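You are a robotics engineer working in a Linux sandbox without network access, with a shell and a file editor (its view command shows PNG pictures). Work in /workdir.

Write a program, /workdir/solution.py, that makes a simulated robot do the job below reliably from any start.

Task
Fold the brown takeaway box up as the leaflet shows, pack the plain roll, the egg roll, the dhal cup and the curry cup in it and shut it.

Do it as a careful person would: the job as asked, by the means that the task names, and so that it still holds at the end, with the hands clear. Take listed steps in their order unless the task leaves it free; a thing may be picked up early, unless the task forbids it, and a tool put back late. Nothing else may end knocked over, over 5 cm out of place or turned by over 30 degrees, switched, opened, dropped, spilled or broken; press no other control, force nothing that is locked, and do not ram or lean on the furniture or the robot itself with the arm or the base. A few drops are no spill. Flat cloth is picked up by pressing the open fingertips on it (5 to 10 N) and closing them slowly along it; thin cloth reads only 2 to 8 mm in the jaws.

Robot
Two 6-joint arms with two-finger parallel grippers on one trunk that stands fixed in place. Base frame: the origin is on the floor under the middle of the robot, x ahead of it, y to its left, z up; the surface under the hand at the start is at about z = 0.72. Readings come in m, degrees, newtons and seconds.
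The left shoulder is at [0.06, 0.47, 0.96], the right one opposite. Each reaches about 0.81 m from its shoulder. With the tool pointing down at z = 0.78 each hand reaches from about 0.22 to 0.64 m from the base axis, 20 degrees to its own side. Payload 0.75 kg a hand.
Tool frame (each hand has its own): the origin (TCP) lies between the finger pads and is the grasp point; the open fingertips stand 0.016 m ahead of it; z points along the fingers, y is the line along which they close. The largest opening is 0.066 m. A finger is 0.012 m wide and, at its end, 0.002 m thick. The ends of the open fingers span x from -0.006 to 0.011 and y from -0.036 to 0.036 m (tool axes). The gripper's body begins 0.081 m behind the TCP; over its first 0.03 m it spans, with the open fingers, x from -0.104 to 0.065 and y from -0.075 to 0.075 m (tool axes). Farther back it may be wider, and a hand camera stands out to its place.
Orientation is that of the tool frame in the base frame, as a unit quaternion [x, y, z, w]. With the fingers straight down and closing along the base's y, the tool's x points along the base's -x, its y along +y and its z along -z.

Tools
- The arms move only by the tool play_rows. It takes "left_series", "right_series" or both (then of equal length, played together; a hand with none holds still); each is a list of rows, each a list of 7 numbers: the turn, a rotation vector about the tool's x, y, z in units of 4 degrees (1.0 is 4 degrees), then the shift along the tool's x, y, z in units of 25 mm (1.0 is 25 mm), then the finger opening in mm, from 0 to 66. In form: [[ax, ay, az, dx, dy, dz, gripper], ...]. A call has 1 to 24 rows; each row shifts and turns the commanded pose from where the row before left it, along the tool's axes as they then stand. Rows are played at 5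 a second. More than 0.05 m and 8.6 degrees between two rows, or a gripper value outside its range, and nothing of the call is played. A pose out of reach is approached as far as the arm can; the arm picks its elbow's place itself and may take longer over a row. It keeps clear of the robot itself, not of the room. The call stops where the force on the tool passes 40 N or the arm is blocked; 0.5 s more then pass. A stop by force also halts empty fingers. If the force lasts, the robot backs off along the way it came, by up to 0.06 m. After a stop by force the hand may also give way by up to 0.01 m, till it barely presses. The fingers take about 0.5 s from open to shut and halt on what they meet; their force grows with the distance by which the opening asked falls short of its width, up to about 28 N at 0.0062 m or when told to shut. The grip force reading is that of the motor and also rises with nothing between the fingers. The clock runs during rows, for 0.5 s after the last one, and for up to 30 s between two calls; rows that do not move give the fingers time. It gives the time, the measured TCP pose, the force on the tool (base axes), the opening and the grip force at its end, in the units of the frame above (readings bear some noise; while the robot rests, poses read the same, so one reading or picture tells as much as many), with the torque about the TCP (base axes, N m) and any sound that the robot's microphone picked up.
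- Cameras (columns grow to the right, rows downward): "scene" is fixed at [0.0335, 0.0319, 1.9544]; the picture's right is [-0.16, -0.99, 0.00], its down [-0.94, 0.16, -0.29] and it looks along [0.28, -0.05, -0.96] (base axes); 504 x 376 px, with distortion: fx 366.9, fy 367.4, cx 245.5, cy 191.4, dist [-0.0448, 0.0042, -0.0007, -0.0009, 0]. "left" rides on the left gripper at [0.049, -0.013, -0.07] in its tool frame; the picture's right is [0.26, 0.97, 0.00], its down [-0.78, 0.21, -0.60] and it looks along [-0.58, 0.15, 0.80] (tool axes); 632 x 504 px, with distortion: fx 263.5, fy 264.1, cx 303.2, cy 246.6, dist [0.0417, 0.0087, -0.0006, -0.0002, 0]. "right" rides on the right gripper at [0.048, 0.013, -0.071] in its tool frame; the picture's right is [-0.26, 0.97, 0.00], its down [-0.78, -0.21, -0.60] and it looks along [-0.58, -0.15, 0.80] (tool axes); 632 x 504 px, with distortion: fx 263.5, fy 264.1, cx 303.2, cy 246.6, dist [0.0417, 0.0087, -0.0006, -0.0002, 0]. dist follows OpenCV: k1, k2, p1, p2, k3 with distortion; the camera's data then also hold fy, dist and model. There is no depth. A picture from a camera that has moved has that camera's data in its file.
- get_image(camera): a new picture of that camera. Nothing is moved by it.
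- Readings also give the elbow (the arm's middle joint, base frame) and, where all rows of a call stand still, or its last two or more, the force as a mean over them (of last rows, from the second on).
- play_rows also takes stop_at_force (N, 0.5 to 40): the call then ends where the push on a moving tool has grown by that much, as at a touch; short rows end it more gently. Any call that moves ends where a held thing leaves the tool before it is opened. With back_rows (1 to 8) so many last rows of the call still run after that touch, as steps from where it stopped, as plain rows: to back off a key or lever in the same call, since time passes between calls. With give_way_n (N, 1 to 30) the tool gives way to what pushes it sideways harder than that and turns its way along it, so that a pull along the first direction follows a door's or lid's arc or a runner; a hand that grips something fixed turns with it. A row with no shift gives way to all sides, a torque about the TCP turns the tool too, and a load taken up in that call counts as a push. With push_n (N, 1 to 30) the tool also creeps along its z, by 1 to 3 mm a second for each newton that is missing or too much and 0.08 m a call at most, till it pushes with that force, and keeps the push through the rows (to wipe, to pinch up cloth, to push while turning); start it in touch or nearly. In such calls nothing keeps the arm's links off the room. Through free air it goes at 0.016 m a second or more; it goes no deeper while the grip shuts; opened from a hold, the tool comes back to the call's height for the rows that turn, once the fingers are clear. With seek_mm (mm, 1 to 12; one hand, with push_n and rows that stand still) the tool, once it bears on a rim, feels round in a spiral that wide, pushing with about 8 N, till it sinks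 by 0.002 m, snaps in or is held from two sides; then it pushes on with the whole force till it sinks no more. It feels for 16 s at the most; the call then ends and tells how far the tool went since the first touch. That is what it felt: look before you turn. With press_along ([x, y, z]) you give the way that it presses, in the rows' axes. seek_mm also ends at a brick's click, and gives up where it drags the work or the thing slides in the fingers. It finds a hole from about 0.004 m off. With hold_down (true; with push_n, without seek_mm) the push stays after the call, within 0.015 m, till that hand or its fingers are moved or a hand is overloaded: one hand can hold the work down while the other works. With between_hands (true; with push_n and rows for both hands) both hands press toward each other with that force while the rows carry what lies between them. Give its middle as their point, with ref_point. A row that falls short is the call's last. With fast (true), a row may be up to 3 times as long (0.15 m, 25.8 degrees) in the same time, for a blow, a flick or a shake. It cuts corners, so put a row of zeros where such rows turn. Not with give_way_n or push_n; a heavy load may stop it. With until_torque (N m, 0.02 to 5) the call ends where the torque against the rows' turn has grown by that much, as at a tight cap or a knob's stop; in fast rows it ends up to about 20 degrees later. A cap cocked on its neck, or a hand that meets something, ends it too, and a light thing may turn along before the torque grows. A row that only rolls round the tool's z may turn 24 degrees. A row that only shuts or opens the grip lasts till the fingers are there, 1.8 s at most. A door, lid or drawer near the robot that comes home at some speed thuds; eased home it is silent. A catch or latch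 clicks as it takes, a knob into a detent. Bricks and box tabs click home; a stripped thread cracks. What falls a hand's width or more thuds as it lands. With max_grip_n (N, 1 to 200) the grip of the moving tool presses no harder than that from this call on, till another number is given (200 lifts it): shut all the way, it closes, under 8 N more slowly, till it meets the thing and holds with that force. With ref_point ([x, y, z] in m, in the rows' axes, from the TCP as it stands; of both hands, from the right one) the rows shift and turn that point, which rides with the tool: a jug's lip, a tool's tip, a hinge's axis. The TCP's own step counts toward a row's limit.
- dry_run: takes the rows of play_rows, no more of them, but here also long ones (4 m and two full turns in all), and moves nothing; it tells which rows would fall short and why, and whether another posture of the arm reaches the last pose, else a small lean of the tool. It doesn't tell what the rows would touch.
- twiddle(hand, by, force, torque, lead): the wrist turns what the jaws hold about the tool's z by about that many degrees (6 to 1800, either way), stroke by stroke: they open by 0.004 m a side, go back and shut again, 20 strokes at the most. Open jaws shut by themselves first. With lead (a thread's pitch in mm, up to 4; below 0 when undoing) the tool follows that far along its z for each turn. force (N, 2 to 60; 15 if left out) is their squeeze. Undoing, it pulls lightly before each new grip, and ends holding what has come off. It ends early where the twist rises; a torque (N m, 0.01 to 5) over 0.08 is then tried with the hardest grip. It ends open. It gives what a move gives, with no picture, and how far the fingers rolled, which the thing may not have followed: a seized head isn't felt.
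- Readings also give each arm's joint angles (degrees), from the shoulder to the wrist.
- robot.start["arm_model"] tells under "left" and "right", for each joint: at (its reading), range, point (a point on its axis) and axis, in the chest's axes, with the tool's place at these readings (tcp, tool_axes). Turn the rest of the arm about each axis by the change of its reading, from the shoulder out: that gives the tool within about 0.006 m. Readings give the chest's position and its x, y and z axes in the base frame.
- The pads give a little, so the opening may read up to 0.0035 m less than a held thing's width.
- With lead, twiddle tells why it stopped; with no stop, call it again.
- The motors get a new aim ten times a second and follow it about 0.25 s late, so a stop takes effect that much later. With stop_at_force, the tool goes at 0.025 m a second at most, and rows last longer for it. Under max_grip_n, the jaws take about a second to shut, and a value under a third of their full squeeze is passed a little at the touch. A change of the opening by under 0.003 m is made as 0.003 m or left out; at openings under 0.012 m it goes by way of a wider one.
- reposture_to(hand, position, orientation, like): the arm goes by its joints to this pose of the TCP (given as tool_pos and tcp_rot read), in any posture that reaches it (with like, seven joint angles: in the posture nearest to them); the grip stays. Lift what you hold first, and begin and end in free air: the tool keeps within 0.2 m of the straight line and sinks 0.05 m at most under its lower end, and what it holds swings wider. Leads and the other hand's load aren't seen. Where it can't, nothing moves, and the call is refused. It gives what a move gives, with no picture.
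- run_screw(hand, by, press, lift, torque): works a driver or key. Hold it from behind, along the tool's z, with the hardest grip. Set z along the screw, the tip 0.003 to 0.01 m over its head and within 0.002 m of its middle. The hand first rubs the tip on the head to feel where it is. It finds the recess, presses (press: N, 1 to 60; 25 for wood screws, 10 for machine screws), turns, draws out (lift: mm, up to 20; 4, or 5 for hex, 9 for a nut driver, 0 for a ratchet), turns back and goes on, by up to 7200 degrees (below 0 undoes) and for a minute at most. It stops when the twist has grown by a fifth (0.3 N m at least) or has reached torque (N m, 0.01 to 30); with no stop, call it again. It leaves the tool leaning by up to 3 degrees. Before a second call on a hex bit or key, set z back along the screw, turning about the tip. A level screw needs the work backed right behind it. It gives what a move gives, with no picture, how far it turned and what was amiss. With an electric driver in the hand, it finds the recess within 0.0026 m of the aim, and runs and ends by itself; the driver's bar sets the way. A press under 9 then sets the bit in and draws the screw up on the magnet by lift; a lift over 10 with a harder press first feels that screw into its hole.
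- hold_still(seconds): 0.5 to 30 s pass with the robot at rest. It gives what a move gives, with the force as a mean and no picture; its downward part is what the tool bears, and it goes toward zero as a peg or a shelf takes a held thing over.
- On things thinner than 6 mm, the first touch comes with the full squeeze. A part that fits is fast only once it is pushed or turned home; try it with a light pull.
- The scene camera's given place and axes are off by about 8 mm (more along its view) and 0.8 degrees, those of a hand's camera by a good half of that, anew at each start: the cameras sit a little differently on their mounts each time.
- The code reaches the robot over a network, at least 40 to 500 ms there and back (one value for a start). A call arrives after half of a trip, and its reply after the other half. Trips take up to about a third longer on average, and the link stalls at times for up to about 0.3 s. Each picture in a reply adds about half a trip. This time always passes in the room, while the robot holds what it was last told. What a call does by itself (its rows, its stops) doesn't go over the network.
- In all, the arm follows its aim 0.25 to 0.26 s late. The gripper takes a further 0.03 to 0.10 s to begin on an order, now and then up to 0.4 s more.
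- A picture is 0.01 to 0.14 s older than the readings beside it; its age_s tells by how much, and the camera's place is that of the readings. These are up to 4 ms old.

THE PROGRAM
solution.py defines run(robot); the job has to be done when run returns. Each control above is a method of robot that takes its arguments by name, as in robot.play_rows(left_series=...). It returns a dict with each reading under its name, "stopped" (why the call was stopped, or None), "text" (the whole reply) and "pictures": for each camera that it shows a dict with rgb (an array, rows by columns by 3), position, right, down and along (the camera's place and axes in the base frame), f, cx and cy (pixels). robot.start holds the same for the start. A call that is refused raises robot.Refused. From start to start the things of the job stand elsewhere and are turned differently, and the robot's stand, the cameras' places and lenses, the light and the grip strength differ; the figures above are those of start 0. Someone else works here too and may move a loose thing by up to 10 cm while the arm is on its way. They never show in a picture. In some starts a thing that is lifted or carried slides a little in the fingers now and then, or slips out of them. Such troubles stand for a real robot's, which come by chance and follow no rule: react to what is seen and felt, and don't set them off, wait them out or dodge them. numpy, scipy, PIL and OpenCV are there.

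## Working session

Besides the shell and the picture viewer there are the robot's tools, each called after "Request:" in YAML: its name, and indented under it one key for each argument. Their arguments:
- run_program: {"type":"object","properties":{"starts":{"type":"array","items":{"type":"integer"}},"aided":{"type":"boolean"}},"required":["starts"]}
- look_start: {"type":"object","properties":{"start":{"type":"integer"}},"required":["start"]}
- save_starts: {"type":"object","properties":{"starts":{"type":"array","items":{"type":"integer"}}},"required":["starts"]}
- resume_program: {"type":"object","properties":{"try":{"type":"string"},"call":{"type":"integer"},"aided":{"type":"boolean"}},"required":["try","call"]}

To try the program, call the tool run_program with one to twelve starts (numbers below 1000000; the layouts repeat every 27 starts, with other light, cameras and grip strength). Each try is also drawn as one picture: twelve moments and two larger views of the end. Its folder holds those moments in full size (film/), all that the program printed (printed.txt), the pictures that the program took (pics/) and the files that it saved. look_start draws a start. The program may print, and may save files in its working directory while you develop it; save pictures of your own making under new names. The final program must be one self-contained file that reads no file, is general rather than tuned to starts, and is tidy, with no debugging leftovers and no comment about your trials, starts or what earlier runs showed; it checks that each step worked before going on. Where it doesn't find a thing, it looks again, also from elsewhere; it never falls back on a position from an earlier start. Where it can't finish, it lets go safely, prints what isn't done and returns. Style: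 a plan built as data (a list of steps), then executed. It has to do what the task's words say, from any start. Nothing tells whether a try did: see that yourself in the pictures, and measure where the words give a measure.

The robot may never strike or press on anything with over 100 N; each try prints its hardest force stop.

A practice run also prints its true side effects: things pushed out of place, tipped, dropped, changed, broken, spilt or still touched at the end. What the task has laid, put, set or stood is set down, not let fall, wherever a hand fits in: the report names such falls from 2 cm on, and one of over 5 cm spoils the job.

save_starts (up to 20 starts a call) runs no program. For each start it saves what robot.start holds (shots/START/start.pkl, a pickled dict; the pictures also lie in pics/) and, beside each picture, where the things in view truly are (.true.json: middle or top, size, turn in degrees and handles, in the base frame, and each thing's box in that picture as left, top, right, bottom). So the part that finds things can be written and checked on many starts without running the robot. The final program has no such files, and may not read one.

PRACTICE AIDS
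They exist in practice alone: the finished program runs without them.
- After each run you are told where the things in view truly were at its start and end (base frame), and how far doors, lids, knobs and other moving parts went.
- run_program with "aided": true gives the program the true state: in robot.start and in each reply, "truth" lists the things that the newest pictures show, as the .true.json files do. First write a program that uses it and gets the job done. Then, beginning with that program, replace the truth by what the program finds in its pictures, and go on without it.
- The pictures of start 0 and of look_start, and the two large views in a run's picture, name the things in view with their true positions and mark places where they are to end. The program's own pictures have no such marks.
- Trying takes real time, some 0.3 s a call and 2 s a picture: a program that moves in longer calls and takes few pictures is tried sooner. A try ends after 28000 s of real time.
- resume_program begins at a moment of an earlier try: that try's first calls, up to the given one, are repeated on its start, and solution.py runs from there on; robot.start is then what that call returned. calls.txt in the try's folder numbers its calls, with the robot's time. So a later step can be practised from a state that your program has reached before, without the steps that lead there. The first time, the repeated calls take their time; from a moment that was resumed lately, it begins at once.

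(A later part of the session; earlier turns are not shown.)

```bash
cd /workdir && cat src/a_base.py src/f_rig.py
```

```text
import re
from itertools import product

import cv2
import numpy as np
from scipy.spatial.transform import Rotation

HANDS = ("left", "right")
UP = np.array([0.0, 0.0, 1.0])
TABLE = 0.72


# ---------------------------------------------------------------- frames

def unit(v):
    v = np.asarray(v, float)
    return v / np.linalg.norm(v, axis=-1, keepdims=True)


def rotation(vector):
    return cv2.Rodrigues(np.asarray(vector, float))[0]


def turn(axis, degrees):
    return rotation(unit(axis) * np.radians(degrees))


def turn_vector(R):
    return Rotation.from_matrix(R).as_rotvec()


def frame(R=None, p=(0, 0, 0)):
    T = np.eye(4)
    if R is not None:
        T[:3, :3] = R
    T[:3, 3] = p
    return T


def inverse(T):
    return frame(T[:3, :3].T, -T[:3, :3].T @ T[:3, 3])


def apply(T, points):
    return np.asarray(points, float) @ T[:3, :3].T + T[:3, 3]


def about(point, axis, degrees):
    """The motion that turns about a line."""
    R = turn(axis, degrees)
    return frame(R, np.asarray(point, float) - R @ np.asarray(point, float))


def nudge(six):
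    """A small motion from a shift and a rotation vector."""
    return frame(rotation(six[3:6]), six[:3])


def gap(A, B):
    """Shift and rotation vector from frame A to frame B, in A's axes."""
    D = inverse(A) @ B
    return np.r_[D[:3, 3], turn_vector(D[:3, :3])]


def on_table(x, y, yaw, z=0.0):
    return frame(turn(UP, yaw), (x, y, z))


def yaw_of(T):
    return float(np.degrees(np.arctan2(T[1, 0], T[0, 0])))


# ---------------------------------------------------------------- pictures

def disc(size):
    return cv2.getStructuringElement(cv2.MORPH_ELLIPSE, (size, size))


class Picture:
    def __init__(self, data):
        self.rgb = np.asarray(data["rgb"])[:, :, :3].astype(np.float32)
        self.rgb *= np.clip(140 / (np.percentile(self.rgb, 80) + 1), 1, 8)
        self.height, self.width = self.rgb.shape[:2]
        self.f = np.array([data["f"], data.get("fy", data["f"])], float)
        self.centre = np.array([data["cx"], data["cy"]], float)
        self.dist = np.asarray(data.get("dist", np.zeros(5)), float)
        u, _, vt = np.linalg.svd(np.c_[data["right"], data["down"], data["along"]])
        self.pose = frame(u @ vt, data["position"])
        soft = cv2.GaussianBlur(self.rgb, (0, 0), 0.8)
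        self.grey = soft.mean(axis=2)
        self.warmth = (soft[..., 0] - soft[..., 2]) / (soft[..., 0] + soft[..., 2] + 40)
        self.redness = (soft[..., 0] - soft[..., 1]) / (soft[..., 0] + soft[..., 1] + 40)
        shade = np.log(self.grey + 10)
        self.flutes = cv2.GaussianBlur(cv2.morphologyEx(shade, cv2.MORPH_BLACKHAT, disc(11)), (0, 0), 1.0)
        self.hidden = np.zeros_like(self.grey)
        self.hide(cv2.morphologyEx(((self.grey < 55) & (self.warmth < 0.1)).astype(np.uint8), cv2.MORPH_OPEN, disc(7)))

    def hide(self, mask):
        """Notes where the robot itself stands in the picture."""
        self.hidden = np.maximum(self.hidden, cv2.dilate(mask, disc(9)))

    def project(self, points):
        """Pixels of points that are given in the camera's frame."""
        depth = np.maximum(points[..., 2], 1e-3)
        x, y = np.clip(points[..., 0] / depth, -3, 3), np.clip(points[..., 1] / depth, -3, 3)
        k1, k2, p1, p2 = self.dist[:4]
        r2 = x * x + y * y
        s = 1 + k1 * r2 + k2 * r2 * r2
        return np.stack([x * s + 2 * p1 * x * y + p2 * (r2 + 2 * x * x),
                         y * s + p1 * (r2 + 2 * y * y) + 2 * p2 * x * y], -1) * self.f + self.centre

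    def rays(self, pixels):
        """Directions, in the camera's frame, in which pixels look."""
        K = np.array([[self.f[0], 0, self.centre[0]], [0, self.f[1], self.centre[1]], [0, 0, 1]])
        flat = cv2.undistortPoints(np.asarray(pixels, float).reshape(-1, 1, 2), K, self.dist)[:, 0]
        return np.c_[flat, np.ones(len(flat))]

    def inside(self, pixels, margin=2):
        return ((pixels[..., 0] > margin) & (pixels[..., 0] < self.width - 1 - margin)
                & (pixels[..., 1] > margin) & (pixels[..., 1] < self.height - 1 - margin))


def sample(image, pixels):
    pixels = np.asarray(pixels, np.float32)
    flat = pixels.reshape(-1, pixels.shape[-2], 2)
    values = cv2.remap(image, flat[..., 0], flat[..., 1], cv2.INTER_LINEAR, borderMode=cv2.BORDER_REPLICATE)
    return values.reshape(pixels.shape[:-1] + image.shape[2:])


def peak(scores, steps):
    """Place and height of the highest score of each row, between the samples."""
    rows = np.arange(len(scores))
    k = np.clip(scores.argmax(axis=1), 1, scores.shape[1] - 2)
    a, b, c = scores[rows, k - 1], scores[rows, k], scores[rows, k + 1]
    shift = np.clip(0.5 * (a - c) / np.minimum(a - 2 * b + c, -1e-9), -1, 1)
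    return steps[k] + shift * (steps[1] - steps[0]), b


# ---------------------------------------------------------------- moving and looking

FRICTION = np.radians([0.35, 0.75, 0.43, 0.18, 0.18, 0.34])  # how far each joint trails its command
STIFFNESS = np.array([90.0, 300.0, 220.0, 30.0, 75.0, 15.0])  # N m per radian
OPEN = 0.066


class Trouble(Exception):
    """A step did not go as it should."""


class Stopped(Trouble):
    """The robot ended a move by itself."""


def line(A, B, step=0.03, degrees=7.0):
    """Frames from A (left out) to B."""
    six = gap(A, B)
    count = int(max(np.linalg.norm(six[:3]) / step, np.degrees(np.linalg.norm(six[3:])) / degrees)) + 1
    return [A @ nudge(six * (k + 1) / count) for k in range(count)]


def row_of(why):
    """The row in which a call was stopped."""
    found = re.search(r"row (\d+)", why)
    return int(found.group(1)) if found else 24


def tip_at(R, point, local=TIP):
    """The tool's frame with these axes that puts a point of the tool on the given one."""
    return frame(R, np.asarray(point, float) - R @ local)


def raised(T, height):
    return frame(p=UP * height) @ T


def pointing(way, elevation):
    """Tool axes that point along a level way and this steeply down, with the camera underneath."""
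    return tool_axes(way * np.cos(np.radians(elevation)) - UP * np.sin(np.radians(elevation)), np.cross(UP, way))


class Rig:
    """The robot, moved by where its tools truly are to be."""

    def __init__(self, robot):
        self.robot, self.reading, self.belief = robot, robot.start, Belief()
        self.opening = {hand: robot.start[hand + "_width"] for hand in HANDS}
        self.aim, self.sent, self.heading, self.sag = {}, {}, {}, {}
        self.food, self.edge, self.clicks = {}, 0.0, 0
        for hand in HANDS:
            self.take_stock(hand)

    def take_stock(self, hand):
        self.aim[hand], self.heading[hand], self.sag[hand] = self.joints(hand), np.zeros(6), np.radians([0, 0.4, -0.3, 0, 0, 0])
        self.sent[hand] = links(hand, self.joints(hand))[0]

    def joints(self, hand):
        return joints_of(self.reading, hand)

    def width(self, hand):
        return self.reading[hand + "_width"]

    def force(self, hand):
        return np.array(self.reading[hand + "_force"])

    def tool(self, hand):
        return self.belief.tool(hand, self.joints(hand))

    def aimed(self, hand):
        return self.belief.tool(hand, self.aim[hand])

    def solve(self, hand, poses, near=None):
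        """Joint readings along these true poses, or None where one is out of reach."""
        offset = self.belief.x[OFFSETS[hand]]
        path = [self.aim[hand] if near is None else near]
        for T in poses:
            q = solve_joints(hand, T, path[-1] + offset)
            if q is None or joint_room(q - offset) < 1.5:
                return None
            path.append(q - offset)
        return path[1:]

    def course(self, hand, poses, opening=None, force=(0, 0, 0), at=TIP):
        """Stations through true poses, bearing on the point `at` of the tool with the force."""
        path = self.solve(hand, poses)
        if path is None:
            raise Trouble(f"the {hand} hand does not reach there")
        forces = np.broadcast_to(force, (len(poses), 3))
        return self.stations(hand, path, opening, [np.r_[F, np.cross(T[:3, :3] @ at, F)] for T, F in zip(poses, forces)])

    def stations(self, hand, path, opening=None, wrenches=None):
        """For each set of joint angles: these, the way the joints move, the pose to command and the opening."""
        openings = np.broadcast_to(self.opening[hand] if opening is None else opening, len(path))
        stations, last, heading = [], self.aim[hand], self.heading[hand]
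        for k, q in enumerate(path):
            heading, last = np.clip(heading + (q - last) / np.radians(0.1), -1, 1), q
            give = 0 if wrenches is None else jacobian(hand, q).T @ wrenches[k] / STIFFNESS
            stations.append((q, heading, links(hand, q - self.sag[hand] + FRICTION * heading + give)[0], openings[k]))
        return stations

    def drive(self, courses, carrying=False, **options):
        """Plays equally long lists of stations, one list for each hand that moves."""
        done, total, slips = 0, len(next(iter(courses.values()))), 0
        while done < total:
            rows, owners, sent = {hand: [] for hand in courses}, [], dict(self.sent)
            for k in range(done, total):
                count = max(len(line(sent[hand], course[k][2], 0.048, 8.4)) for hand, course in courses.items())
                if owners and len(owners) + count > 24:
                    break
                for hand, course in courses.items():
                    start, whole = sent[hand], gap(sent[hand], course[k][2])
                    for T in (start @ nudge(whole * (n + 1) / count) for n in range(count)):
                        six, sent[hand] = gap(sent[hand], T), T
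                        rows[hand].append([*map(float, np.r_[np.degrees(six[3:]) / 4, six[:3] / 0.025, np.clip(course[k][3], 0, OPEN) * 1000])])
                owners += [k] * count
            self.reading = self.robot.play_rows(**{hand + "_series": rows[hand] for hand in courses}, **options)
            self.clicks += self.reading["text"].count("click")
            why = self.reading["stopped"] or "".join(re.findall(r"out of reach.*", self.reading["text"]))
            if why:
                done, slips = owners[min(row_of(why), len(owners)) - 1], slips + 1
                for hand, course in courses.items():
                    self.take_stock(hand)
                    self.opening[hand] = course[done][3]
                if carrying or slips > 4 or "left the tool" not in why:
                    raise Stopped(f"a move was stopped: {why}")
            else:
                done = owners[-1] + 1
                for hand, course in courses.items():
                    self.aim[hand], self.heading[hand], self.sent[hand], self.opening[hand] = course[done - 1]

    def play(self, hand, poses, opening=None, force=(0, 0, 0), at=TIP, **options):
        self.drive({hand: self.course(hand, poses, opening, force, at)}, **options)

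    def follow(self, hand, path, opening=None, **options):
        self.drive({hand: self.stations(hand, path, opening)}, **options)

    def miss(self, hand):
        """How far the fingertips stand off their aim."""
        return apply(self.tool(hand), TIP) - apply(self.aimed(hand), TIP)

    def trim(self, hand):
        """Learns from a move through free air how far the joints come to rest off their aim."""
        error = 0.75 * np.clip(self.joints(hand) - self.aim[hand], -0.02, 0.02)
        self.aim[hand], self.sag[hand] = self.aim[hand] + error, self.sag[hand] + error

    def insist(self, hand, again, way, allowed):
        """Presses harder, by trimming and moving again, till the fingertips are that near their aim along a way. Tells whether they are."""
        for _ in range(3):
            if abs(self.miss(hand) @ way) < allowed:
                return True
            self.trim(hand)
            again()
        return abs(self.miss(hand) @ way) < 2 * allowed

    def go(self, hand, T, opening=None, step=0.03, degrees=7.0, **options):
        self.play(hand, line(self.aimed(hand), T, step, degrees), opening, **options)

    def grip(self, hand, opening, rows=3, **options):
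        self.play(hand, [self.aimed(hand)] * rows, opening, **options)

    def wait(self, seconds):
        self.reading = self.robot.hold_still(seconds=seconds)

    def swing(self, hand, q, opening=None):
        """Goes by the joints."""
        count = int(np.abs(q - self.aim[hand]).max() / np.radians(6.5)) + 1
        self.follow(hand, list(np.linspace(self.aim[hand], q, count + 1)[1:]), opening)

    def posture(self, hand, poses):
        """The joints at the first of these poses from which all are reached with most room, and that room."""
        best, poses = (None, -1.0), poses[:1] + [T for A, B in zip(poses, poses[1:]) for T in line(A, B, 0.06, 12.0)]
        for roll in (-2.0, 2.0):
            path = self.solve(hand, poses, np.array([0, 0, np.pi / 2, 0, np.pi / 2, roll]))
            if path is not None and np.abs(np.diff(path, axis=0)).max(initial=0) < 0.8:
                best = max(best, (path[0], min(map(joint_room, path))), key=lambda option: option[1])
        return best

    def choose(self, hand, options, poses):
        """Of options in falling order of liking, the first whose poses leave the joints good room, else the roomiest."""
        best = (None, 0.0)
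        for option in options:
            room = self.posture(hand, poses(option))[1]
            if room > 10:
                return option
            best = max(best, (option, room), key=lambda pair: pair[1])
        if best[0] is None:
            raise Trouble(f"the {hand} hand does not reach there")
        return best[0]

    def travel(self, hand, T, opening=None, clear=0.13, **options):
        """Goes up, over and down to a pose; the fingertips pass this high over the table."""
        def above(T):
            return raised(T, max(0.0, TABLE + clear - apply(T, TIP)[2]))

        q, _ = self.posture(hand, [above(T), T])
        if q is None:
            raise Trouble(f"the {hand} hand does not reach there")
        up = self.solve(hand, line(self.aimed(hand), above(self.aimed(hand))))
        start = up[-1] if up else self.aim[hand]
        count = int(np.abs(q - start).max() / np.radians(6.5)) + 1
        over = self.solve(hand, [above(self.belief.tool(hand, p)) for p in np.linspace(start, q, count + 1)[1:]], start)
        over = over or list(np.linspace(start, q, count + 1)[1:])
        path = (up or []) + over + self.solve(hand, line(above(T), T), q)
        openings = np.full(len(path), self.opening[hand] if opening is None else opening)
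        openings[:len(up or [])] = self.opening[hand]
        self.follow(hand, path, openings, **options)
        self.trim(hand)
        self.belief.loosen(hand)

    def park(self, hand):
        """Takes a hand to its own side, out of the scene camera's way."""
        place = tip_at(pointing(X_AXIS, 90), (0.33, np.sign(SHOULDERS[hand][1]) * 0.58, TABLE + 0.26))
        if np.linalg.norm(gap(self.aimed(hand), place)[:3]) > 0.06:
            self.travel(hand, place, OPEN, 0.24)

    def view(self, hand, target, options):
        """Turns a hand's camera on a point; the options are level ways to look, elevations of the tool and distances."""
        def pose(option):
            way, elevation, distance = option
            return tip_at(pointing(unit(way), elevation), target, self.belief.mounts[hand][:3, 3] + distance * unit([-0.36, 0, 0.93]))

        self.travel(hand, pose(self.choose(hand, options, lambda option: [pose(option)])), OPEN, 0.16)

    def picture(self, camera):
        picture = Picture(self.robot.get_image(camera=camera)["pictures"][camera])
        if camera in self.belief.mounts:
            picture.hide(finger_mask(picture, self.belief.mounts[camera], self.width(camera)))
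        return picture

    def posture_for(self, camera):
        return None if camera == "scene" else self.joints(camera)

    def eye(self, camera, picture):
        return self.belief.eye(camera, picture, self.posture_for(camera))

    def glance(self, camera, moved=None, picture=None, reaches=(0.0,), least=GOOD_MATCH):
        """Fits the box to a picture and tells whether it fits; `moved` gives the angles at which creases that were just worked should rest."""
        spans = {name: (-45 if "ear" in name else -4, min(angle + 35, 125)) for name, angle in (moved or {}).items()}
        for name in spans:
            self.belief.expect(name, moved[name], 20)
        picture, q = picture or self.picture(camera), self.posture_for(camera)
        return any(self.belief.see_box(camera, picture, q, spans, reach, least) for reach in reaches)

    def look(self, camera, moved=None, picture=None, reach=0.0):
        if not self.glance(camera, moved, picture, (reach, 0.04), FAIR_MATCH):
            raise Trouble("the box does not show as it should")

    def review(self, moved=None, camera="left"):
        """Looks at the box after handling it; from higher up if it does not show well from where the hand is."""
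        self.belief.unsettle()
        if not self.glance(camera, moved, reaches=(0.0, 0.04)):
            self.belief.unsettle(0.02, 8)
            self.overlook(camera)
            self.look(camera, moved, reach=0.08)

    def overlook(self, hand):
        middle = self.belief.box()[:3, 3]
        way = (middle - SHOULDERS[hand]) * (1, 1, 0)
        self.view(hand, middle, [(way, elevation, 0.33) for elevation in (95, 85, 75, 65, 55, 45)])
```

```bash
cd /workdir && cat src/g_folds.py
```

```text
# ---------------------------------------------------------------- folding with one hand

# One finger holds the blank down beside a crease while the other draws the flap toward it.
HAND = "left"
SPLAY = 0.087  # the fingers' inner faces part by this much for each length toward the palm
KEPT, LOST = 0.62, 9.0  # a crease that was held at an angle comes to rest at KEPT * (angle - LOST)
PRESS = 26.0
WALL_TOP = 0.0067
LOCKED = {"front wall": 90, "wall top": 80, "inner wall": 100, "right side": 89, "left side": 89,
          "right front ear": 92, "left front ear": 92}
FLAPS = {"right side": (WALL, 0.0), "left side": (WALL, 0.0), "right lid wing": (0.045, 0.015),
         "left lid wing": (0.045, -0.015), "lid flap": (0.0444, 0.0)}  # width, and where along the crease to work


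def hinge(rig, name):
    """A crease's frame: x out over the flat flap, y along the crease, z up from the panel that bears it."""
    point, axis = crease(name)
    bearer = panel_frames(rig.belief.angles())[PANELS[name][0]]
    return rig.belief.box() @ bearer @ frame(np.c_[np.cross(UP, axis), -axis, UP], point)


def finger(side, opening):
    """A fingertip in the tool's frame."""
    return TIP + Y_AXIS * side * opening / 2


def touch_down(rig, pose, opening, point):
    """Sets a point of the left tool down on the card; `pose` gives the tool's frame for a height.

    Returns by how many newtons it presses harder than it is asked to."""
    down = [pose(height) for height in (0.018, 0.012, 0.009, 0.005, 0.002, 0.0005, 0, 0, 0)]
    rig.play(HAND, line(rig.aimed(HAND), down[0], 0.014) + down[1:3], opening)
    rig.trim(HAND)
    rig.play(HAND, down[3:], opening, np.outer([0, 0, 0, 6, 15, 15], -UP), point)
    lever = np.linalg.norm((rig.tool(HAND)[:3, 3] - SHOULDERS[HAND])[:2])
    return rig.force(HAND)[2] - 17 + np.interp(lever, [0.26, 0.38], [4, 0])  # friction reads more near the shoulder


class Straddle:
    """The hand astride a flap's crease. Places are those of the inner fingertip, leans are inward."""

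    def __init__(self, rig, name, shift=0.0, pitches=(0, 10, -10, 20, -20), steepest=60):
        self.rig, self.name, self.shift, self.stops = rig, name, FLAPS[name][1] + shift, 0
        self.locate()

        def poses(option):
            self.pitch, self.side = option
            return [self.pose(0, 0, 0.08, OPEN)] + [self.pose(lean, 0, 0, OPEN) for lean in range(0, steepest + 1, 5)]

        self.pitch, self.side = rig.choose(HAND, product(pitches, (1, -1)), poses)

    def locate(self):
        self.G = hinge(self.rig, self.name) @ frame(p=Y_AXIS * self.shift)

    def tip(self, opening):
        """The lowest point of the inner fingertip."""
        return finger(-self.side, opening) - X_AXIS * 0.005 * np.sign(self.pitch) * self.side

    def pose(self, lean, x, height, opening):
        axes = turn(-Y_AXIS, lean) @ turn(X_AXIS, self.pitch) @ tool_axes(-UP, self.side * X_AXIS)
        return self.G @ tip_at(axes, (x, 0, CARD / 2 + height), self.tip(opening))

    def land(self, lean, x, opening):
        rig = self.rig
        self.surplus = touch_down(rig, lambda height: self.pose(lean, x, height, opening), opening, self.tip(0.052)) + 3 * self.stops
        self.touch = rig.joints(HAND), self.tip(rig.width(HAND))

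    def work(self, stations, asked=None, press=PRESS, pull=0.0, **options):
        """Goes through (lean, place, opening) with the inner fingertip pressed down and pulled inward."""
        poses = [self.pose(lean, x, 0, opening) for lean, x, opening in stations]
        openings = [opening for _, _, opening in stations]
        self.rig.play(HAND, poses, openings if asked is None else asked, np.multiply.outer(np.subtract(press, self.surplus), -UP) - pull * self.G[:3, 0],
                      self.tip(min(openings[-1], 0.052)), **options)

    def leave(self, lean, x, opening, height=0.06):
        T = self.pose(lean, x, 0.002, opening)
        self.rig.play(HAND, [T] + line(T, self.pose(0, x, height, opening), 0.014), opening)
        self.rig.belief.feel(HAND, *self.touch, TABLE + CARD)

    def escape(self):
        """After a stop: rights the hand where it stands, opens it and lifts it off."""
        rig, self.stops = self.rig, self.stops + 1
        opening = rig.width(HAND)
        x, _, height = apply(inverse(self.G) @ rig.tool(HAND), self.tip(opening))
        rig.go(HAND, self.pose(10, x, height, opening), min(opening + 0.006, OPEN))
        rig.play(HAND, [self.pose(10, x, height, g) for g in np.linspace(opening, OPEN, 4)], np.linspace(opening, OPEN, 4))
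        rig.go(HAND, self.pose(0, x, 0.07, OPEN), step=0.014)


def stroke(hand, lean):
    """Lifts a flat flap by its edge, held between the crease and the outer finger. Returns where it should rest."""
    rig, name = hand.rig, hand.name
    span = underside(name, flap_angle(rig, name))[-1, 0]
    opening = min(OPEN, span + 0.014)
    inside = (opening - span) / 2
    hand.land(-2, -inside, opening)
    hand.work([(-2.5, -inside, span + inside)] * 7, [opening] + [span - 0.01] * 6, pull=3, max_grip_n=9)
    held = rig.width(HAND)
    x = span - held
    extra = np.clip(24 - 3 * hand.stops - rig.force(HAND)[2], 0, 10) * (flap_angle(rig, name) < 13)  # a fresh crease is stiffest
    hand.work([(-2, x, held)] * 2, span - 0.013, 28 + extra, pull=5)
    leans = np.linspace(0, lean, int(lean / 4.5) + 2)
    leans = np.r_[leans, [lean] * 4]
    hand.work([(t, x, held) for t in leans], span - 0.013, np.interp(leans, [18, 40], [28 + extra, 22]), 7 + extra / 4, max_grip_n=13 + extra / 4)
    back = max(0.0, 0.6 * lean - 10)
    leans = np.linspace(lean, back, int((lean - back) / 7) + 2)[1:]
    hand.work([(t, x, held) for t in leans] + [(back, x, OPEN)] * 2, [span - 0.013] * len(leans) + [OPEN] * 2, 22, max_grip_n=8)
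    hand.leave(back, x - 0.002, OPEN)
    return max(flap_angle(rig, name) + lean / 4, lean / 2)


def flap_angle(rig, name):
    return rig.belief.angles()[name]


def section(widths, angles, offset=0.0):
    """Points (out, up) along panels that hang one on another, that far under their middle; up counts from the blank's top."""
    points, start = [], np.array([0.0, -CARD / 2])
    for width, a in zip(widths, np.radians(np.cumsum(angles))):
        way = np.array([np.cos(a), np.sin(a)])
        points += [start + way * s + offset * np.array([way[1], -way[0]]) for s in np.linspace(0, width, 30)]
        start = start + way * width
    return np.array(points)


def underside(name, angle):
    return section([FLAPS[name][0]], [angle], CARD / 2)


def jaw_opening(points, lean, inside):
    """The opening at which the outer finger meets these points, the inner one standing that far inside the crease."""
    t, points = np.radians(lean), points + (inside, 0)
    across, up = points @ (np.cos(t), np.sin(t)), points @ (-np.sin(t), np.cos(t))
    return float(np.max((across - SPLAY * up)[up >= min(0, up.max())]))


def draw(hand, angle, dwell):
    """Draws a raised flap over toward the inner finger and holds it there a while. Returns where it should rest."""
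    rig, name = hand.rig, hand.name
    width = FLAPS[name][0]
    start = flap_angle(rig, name)
    free = OPEN - 0.004 - underside(name, start)[-1, 0]
    inside, lean = (min(free, 0.85 * width), 42) if angle > 130 else (0.005, angle - 88)
    opening = min(OPEN, jaw_opening(underside(name, start), 0, inside) + 0.009)
    hand.land(0, -inside, opening)
    angles = np.linspace(start, angle, 14)
    leans = np.interp(angles, [max(start, 60), 125 if angle > 130 else angle], [0, lean])
    stations = [(t, -inside, max(jaw_opening(underside(name, a), t, inside), CARD)) for a, t in zip(angles, leans)]
    stations += stations[-1:] * 2
    press = 23 if angle > 130 else np.interp(np.r_[angles, angle, angle], [50, 100], [23, 14])
    hand.work(stations, [max(g - 0.002, 0) for _, _, g in stations], press, max_grip_n=22)
    rig.wait(dwell)
    back = [(t, -inside, jaw_opening(underside(name, a), t, inside) + 0.004)
            for a, t in zip(np.linspace(angle, KEPT * (angle - LOST) - 8, 8), np.linspace(lean, 0, 8))]
    back = [(t, x, min(max(g, 0.008), OPEN)) for t, x, g in back]
    hand.work(back, press=np.linspace(18, 8, 8))
    hand.leave(*back[-1], 0.075)
    return KEPT * (angle - LOST)


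def fold_flap(rig, name, goal):
    """Works a side, a lid wing or the lid flap until it rests at the goal's angle."""
    if flap_angle(rig, name) > goal - 4:
        return
    hand, primed, held = Straddle(rig, name), False, 0.0
    rig.travel(HAND, hand.pose(0, -0.008, 0.075, OPEN), OPEN, 0.11)
    rig.look(HAND)
    for _ in range(12):
        angle = flap_angle(rig, name)
        if angle > goal - 4:
            return
        hand.locate()
        try:
            if angle < 13 and not primed:
                rest, primed = stroke(hand, 17), True
            elif angle < 36:
                rest, primed = stroke(hand, 55 if angle < 15 else 45), False
            elif angle < 55:
                rest = draw(hand, min(118, goal / KEPT + LOST + 2), 4)
            else:
                held = min(held + (goal - 2 - angle) / KEPT, 165) if held else goal / KEPT + LOST - 3
                rest = draw(hand, held, 6)
        except Stopped:
            hand.escape()
            rest = angle + 20
        ears = [ear for ear in CREASES if PANELS[ear][0] == name and held > 141]  # these bend back where they meet the blank
        rig.review({name: rest, **{ear: flap_angle(rig, ear) for ear in ears}})
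    raise Trouble(f"the {name} does not stay up")


# An ear stands upright beside its side: x along the ear as it lies in line, y inward, z up.
def corner(rig, name):
    x = HALF_WIDTH * (1 if name.startswith("right") else -1)
    y = 0.0782 * (1 if "back" in name else -1)
    return rig.belief.box(), np.array([x, y, CARD / 2]), np.sign(y) * Y_AXIS, -np.sign(x) * X_AXIS


def ear_stations(rig, name, angle, side, lean):
    """Poses and openings that draw an ear round to the angle."""
    box, origin, along, inward = corner(rig, name)
    start = rig.belief.angles()[name]

    def ear(a):
        a = np.radians(a)
        return along * np.cos(a) + inward * np.sin(a), along * np.sin(a) - inward * np.cos(a)

    way, outer = ear(angle)
    far = np.interp(angle, [90, 130, 150], [np.interp(flap_angle(rig, PANELS[name][0]), [70, 80], [0.03, 0.04]), 0.042, 0.049])
    pin = origin + far * way - 0.002 * outer
    poses, openings = [], []
    for share in np.r_[-1, np.linspace(0, 1, 12)]:  # the first one is for coming down, well clear of the ear
        way, outer = ear(start + max(share, 0) * (angle - start))
        reach = origin + np.interp(share, [-1, 0, 1], [0.012 if start < 25 else 0.022, min(0.028, 0.7 * far), far]) * way + 0.002 * outer - pin
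        across = unit(reach)
        slant = np.arccos(np.clip(across @ outer, -1, 1))
        openings.append(np.linalg.norm(reach) + max(0.005 * np.tan(slant), 0.019 * np.tan(slant) - 0.004) - 0.001)
        axes = turn(np.cross(across, UP), np.interp(share, [0, 0.7], [max(lean, 5), lean])) @ tool_axes(-UP, side * across)
        poses.append(lambda opening, height=0.0, axes=axes: box @ tip_at(axes, pin + UP * height, finger(-side, opening)))
    return poses, np.minimum(np.r_[OPEN, openings[1:]], OPEN)


def draw_ear(rig, name, angle, dwell):
    def merit(style):
        poses, openings = ear_stations(rig, name, angle, *style)
        q, room = rig.posture(HAND, [poses[0](OPEN, 0.08)] + [pose(g) for pose, g in zip(poses, openings)])
        last, (box, origin, _, _) = poses[-1](0), corner(rig, name)
        slim = last[:3, 0] @ (last[:3, 3] - apply(box, origin)) < 0
        return -100 if q is None else 3 * min(room, 12) + min(room, 25) + 30 * slim - 2 * abs(style[1] - 2.5)

    side, lean = max([(side, lean) for side in (1, -1) for lean in (2.5, 6, 10)], key=merit)
    rig.travel(HAND, ear_stations(rig, name, angle, side, lean)[0][0](OPEN, 0.075), OPEN, 0.085)
    rig.look(HAND)
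    poses, openings = ear_stations(rig, name, angle, side, lean)
    rig.go(HAND, poses[0](OPEN, 0.06))
    rig.trim(HAND)
    surplus = touch_down(rig, lambda height: poses[0](OPEN, height), OPEN, finger(-side, 0.052))
    path = [poses[0](max(openings[1], 0.055))] + [pose(g) for pose, g in zip(poses[1:], openings[1:])]
    rig.play(HAND, path + path[-1:], np.r_[max(openings[1], 0.055), openings[1:-1], 0, 0], (surplus - 19) * UP, finger(-side, 0.025), max_grip_n=12)
    rig.wait(dwell)
    back = [(poses[k], min(openings[k] + 0.008, OPEN)) for k in range(11, 5, -1)]
    rig.play(HAND, [pose(g) for pose, g in back], [g for _, g in back], np.outer(np.linspace(14, 4, 6) - surplus, -UP))
    pose, g = back[-1]
    rig.play(HAND, [pose(g, height) for height in (0.003, 0.012, 0.03, 0.055, 0.08)], g)
    wall = PANELS[name][0]
    rig.belief.expect(wall, flap_angle(rig, wall), 10)
    rig.review({wall: flap_angle(rig, wall), name: KEPT * (angle - LOST) - 8})


def fold_ear(rig, name):
    """Works an ear until it rests across the floor."""
    held = 149
    for _ in range(7):
        angle = flap_angle(rig, name)
        if angle > (81 if "front" in name else 78):
            return
        if angle < 58:
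            draw_ear(rig, name, min(132, angle + 88), 6 if angle > 20 else 2)
        else:
            held = min(held + 4, 160)
            draw_ear(rig, name, held, 8)
    raise Trouble(f"the {name} does not stay in")


def tilt_box(rig, degrees=76.0):
    """Takes the box by a back ear and tips it forward, so that the table bends the front wall's crease."""
    name = "left back ear"

    def grasp(height, lean=None):
        ear = rig.belief.box() @ panel_frames(rig.belief.angles())[name]
        along = turn(ear[:3, 2], pitch if lean is None else lean) @ ear[:3, 0]
        axes = tool_axes(along, ear[:3, 2])
        axes = axes if axes[:, 0] @ ear[:3, 1] < 0 else axes @ turn(UP, 180)
        return frame(p=-along * height) @ tip_at(axes, apply(ear, (-0.1015, 0.0782 + 0.038, 0)))

    def tipped(a, lean=None):
        box = rig.belief.box()
        return about(apply(box, (0, -HALF_DEPTH, -CARD / 2)), box[:3, 0], a) @ grasp(0.0, lean)

    pitch = rig.choose(HAND, (15, 20, 0, 5, 10, -5), lambda lean: [grasp(0.075, lean)] + [tipped(a, lean) for a in np.linspace(0, degrees, 8)])
    rig.travel(HAND, grasp(0.075), 0.03, 0.085)
    rig.look(HAND)
    rig.play(HAND, line(rig.aimed(HAND), grasp(0.055), 0.01) + [grasp(height) for height in (0.04, 0.025, 0.015)], 0.03)
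    rig.trim(HAND)
    rig.play(HAND, [grasp(0.005)] + [grasp(0.0)] * 5, [0.03] * 2 + [0] * 4, max_grip_n=200)
    rig.play(HAND, [tipped(a) for a in np.arange(0, degrees + 1, 4)], 0)
    rig.wait(10)
    back = np.arange(degrees, -1, -4)
    rig.play(HAND, [tipped(a) for a in back] + [grasp(0.0)] * 3, [0] * len(back) + [0.03] * 3)
    rig.play(HAND, [grasp(height) for height in (0.01, 0.025, 0.045, 0.065, 0.085)], 0.03)
    rig.review({"left side": 84, "front wall": 38})
    if flap_angle(rig, "front wall") < 28:
        raise Trouble("the front wall does not stay up")


FRONT = ("front wall", "wall top", "inner wall")


def front_angles(rig):
    return np.array([flap_angle(rig, name) for name in FRONT])


def on_front(angles, along, outward=CARD / 2):
    """The point (out, up) that far along the inner wall from its crease and that far outward of the card's middle."""
    turns = np.radians(np.cumsum(angles))
    lengths = np.array([WALL, WALL_TOP, along])
    return np.array([lengths @ np.cos(turns) + outward * np.sin(turns[-1]), lengths @ np.sin(turns) - outward * np.cos(turns[-1])])


def sweep_front(rig):
    """The left hand holds a side upright as a stop for the front wall; the right sweeps the front panels up and over the ears."""
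    def sweeper(angles, outward=0.005, axes=None):
        out, up = on_front(angles, 0.02, outward)
        return tip_at(chosen if axes is None else axes, apply(hinge(rig, "front wall"), (out, -0.06, up)))

    def sweep(path, normal):
        a = np.radians(np.sum(path, axis=1) - 14)
        force = normal * np.c_[-np.sin(a), np.cos(a)] @ hinge(rig, "front wall")[:3, [0, 2]].T
        rig.play("right", [sweeper(angles) for angles in path], 0, force)

    start = front_angles(rig)
    upright, over = start * (0, 1, 1) + (90, 4, 3), (90, 90, max(start[2], 0) + 8)
    ways = [turn(UP, slant) @ rig.belief.box()[:3, 1] for slant in (0, -15, 15, -30, 30)]
    chosen = rig.choose("right", [pointing(way, elevation) for elevation in (45, 50, 40, 55, 35) for way in ways],
                        lambda axes: [sweeper(start, 0.028, axes) @ frame(p=-UP * 0.06)] + [sweeper(angles, 0.005, axes) for angles in (start, upright, over)])
    stop = Straddle(rig, "left side", -0.015, (20, 26, 14), 10)
    rig.travel(HAND, stop.pose(0, -0.012, 0.075, 0.045), 0.045, 0.13)
    rig.look(HAND)
    above = sweeper(start, 0.028)[:3, 3] + UP * 0.1 - rig.belief.box()[:3, 1] * 0.06
    rig.travel("right", tip_at(pointing(unit(chosen[:, 2] * (1, 1, 0)), 70), above), 0, 0.15)
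    rig.look("right")
    rig.go("right", raised(sweeper(start, 0.028), 0.04) @ frame(p=-UP * 0.06))
    rig.trim("right")
    rig.look("right")
    stop.locate()
    stop.land(2, -0.005, 0.04)
    stop.work([(5, -0.003, opening) for opening in (0.03, 0.02, 0.012, 0.006, 0.004, 0.004)], [0.03, 0.02, 0.012, 0, 0, 0], 20, max_grip_n=20)
    rig.go("right", sweeper(start, 0.028) @ frame(p=-UP * 0.05))
    rig.go("right", sweeper(start, 0.028), step=0.012)
    rig.trim("right")
    rig.go("right", sweeper(start, 0.012), step=0.008)
    sweep(np.linspace(start, upright, 12), 4 if start[1] < 20 else 7)
    sweep(np.linspace(upright, over, 14), 10.5)
    rig.insist("right", lambda: sweep([over] * 3, 10.5), UP, 0.003)
    stop.work([(2, -0.003, opening) for opening in (0.01, 0.02, 0.024)], press=[14, 8, 4])
    stop.leave(2, -0.003, 0.024, 0.085)
    for name, angle in zip(FRONT, over):
        rig.belief.expect(name, angle, 6)


def squeeze_front(rig):
    """The left hand takes the inner wall over from the right, bends it down and squeezes it till its tabs are in their slots."""
    def pose(lean, point, which, opening):
        """The inner (1), the outer (-1) or both (0) fingertips at a point."""
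        axes = turn(-Y_AXIS, lean) @ tool_axes(-UP, -X_AXIS)
        return hinge(rig, "front wall") @ tip_at(axes, (point[0], 0.03, point[1]), finger(which, opening))

    def work(stations, asked=None, down=0.0, **options):
        rig.play(HAND, [pose(*station) for station in stations], [station[3] for station in stations] if asked is None else asked,
                 np.multiply.outer(np.broadcast_to(down, len(stations)), -UP), **options)

    def spot(slope, along):
        return on_front((90, 92, slope - 2), along)

    def astride(*stations):
        """The outer fingertip on the front wall; openings and heights are in mm."""
        return [(lean, (0.001, height / 1000), -1, opening / 1000) for opening, height, lean in stations]

    rig.go(HAND, pose(42, spot(8, 0.024) + (-0.02, 0.04), 1, 0.03), 0.03)
    rig.belief.unsettle(0.003, 1)
    rig.glance(HAND)
    first, clicks = on_front(front_angles(rig), 0.024), rig.clicks
    slope = max(sum(front_angles(rig)) - 176, 10)
    work([(42, first + (0, height), 1, 0.03) for height in (0.025, 0.012)])
    rig.trim(HAND)
    work([(42, first + (0, height), 1, 0.03) for height in (0.006, 0.002, 0)] + [(42, spot(slope, 0.024), 1, 0.03)] * 2, down=[0, 0, 4, 8, 8])
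    rig.go("right", raised(rig.aimed("right"), 0.02) @ frame(p=-UP * 0.02), step=0.008)
    rig.go("right", raised(rig.aimed("right"), 0.06) @ frame(p=-UP * 0.13))
    work([(lean, spot(slope, 0.024), 1, 0.05) for lean in np.linspace(42, -14, 11)], down=11)
    lower = [(-14, spot(max(slope, s), along), 1, 0.048) for s, along in ((14, 0.028), (18, 0.032), (22, 0.036), (22, 0.036))]
    work(lower, down=9, max_grip_n=200)
    if not rig.insist(HAND, lambda: work(lower[-1:] * 3, down=9), UP, 0.004):
        raise Trouble("the inner wall does not go down")
    work(astride((43, 26, -12), (40, 23, -9), (37.5, 21, -5), (35, 19, 0), (33, 17.5, 4), (31, 16, 6)), down=[7, 7, 6, 6, 5, 4])
    work(astride((29, 14, 6), (29, 12, 6), (29, 10, 6)), down=2)
    work(astride((25, 10, 6), (21, 10, 5), (18, 10, 4), (14, 10, 2), (11, 10, 0), (9, 10, -1)), [0.024, 0.018, 0.012, 0, 0, 0])
    for _ in range(3):
        work(astride((9, 9, 2), (9, 7, 5), (9, 4, 5), (9, 3, 5)), 0, [4, 12, 20, 20])
        if rig.clicks > clicks:
            break
        work(astride((9, 6, 2), (12, 10, 0), (12, 14, 0), (9, 14, -2)), [0, 0.014, 0.014, 0])
    if rig.clicks > clicks:
        work(astride((9, 6, 2), (9, 8, 0), (9, 8, 0)), [0, 0.03, 0.03])
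        work([(0, (-0.0033, height), 0, 0.04) for height in (0.02, 0.04, 0.06, 0.08, 0.1)])
    else:
        work([(0, (-0.004, height), 0, opening) for height, opening in
              ((0.008, 0.02), (0.008, 0.035), (0.01, 0.05), (0.012, OPEN), (0.02, OPEN), (0.035, OPEN), (0.055, OPEN), (0.08, OPEN), (0.11, OPEN))])
        raise Trouble("the tabs did not click")


def roll_over(rig):
    """Folds the wall top and the inner wall over the front ears."""
    if flap_angle(rig, "wall top") > 10:
        rig.overlook(HAND)
        rig.review({"front wall": 55, "wall top": 54, "inner wall": 45})
    sweep_front(rig)
    squeeze_front(rig)
    for name, angle in LOCKED.items():
        rig.belief.expect(name, angle, 1.5)
    rig.review()
    rig.park("right")
```

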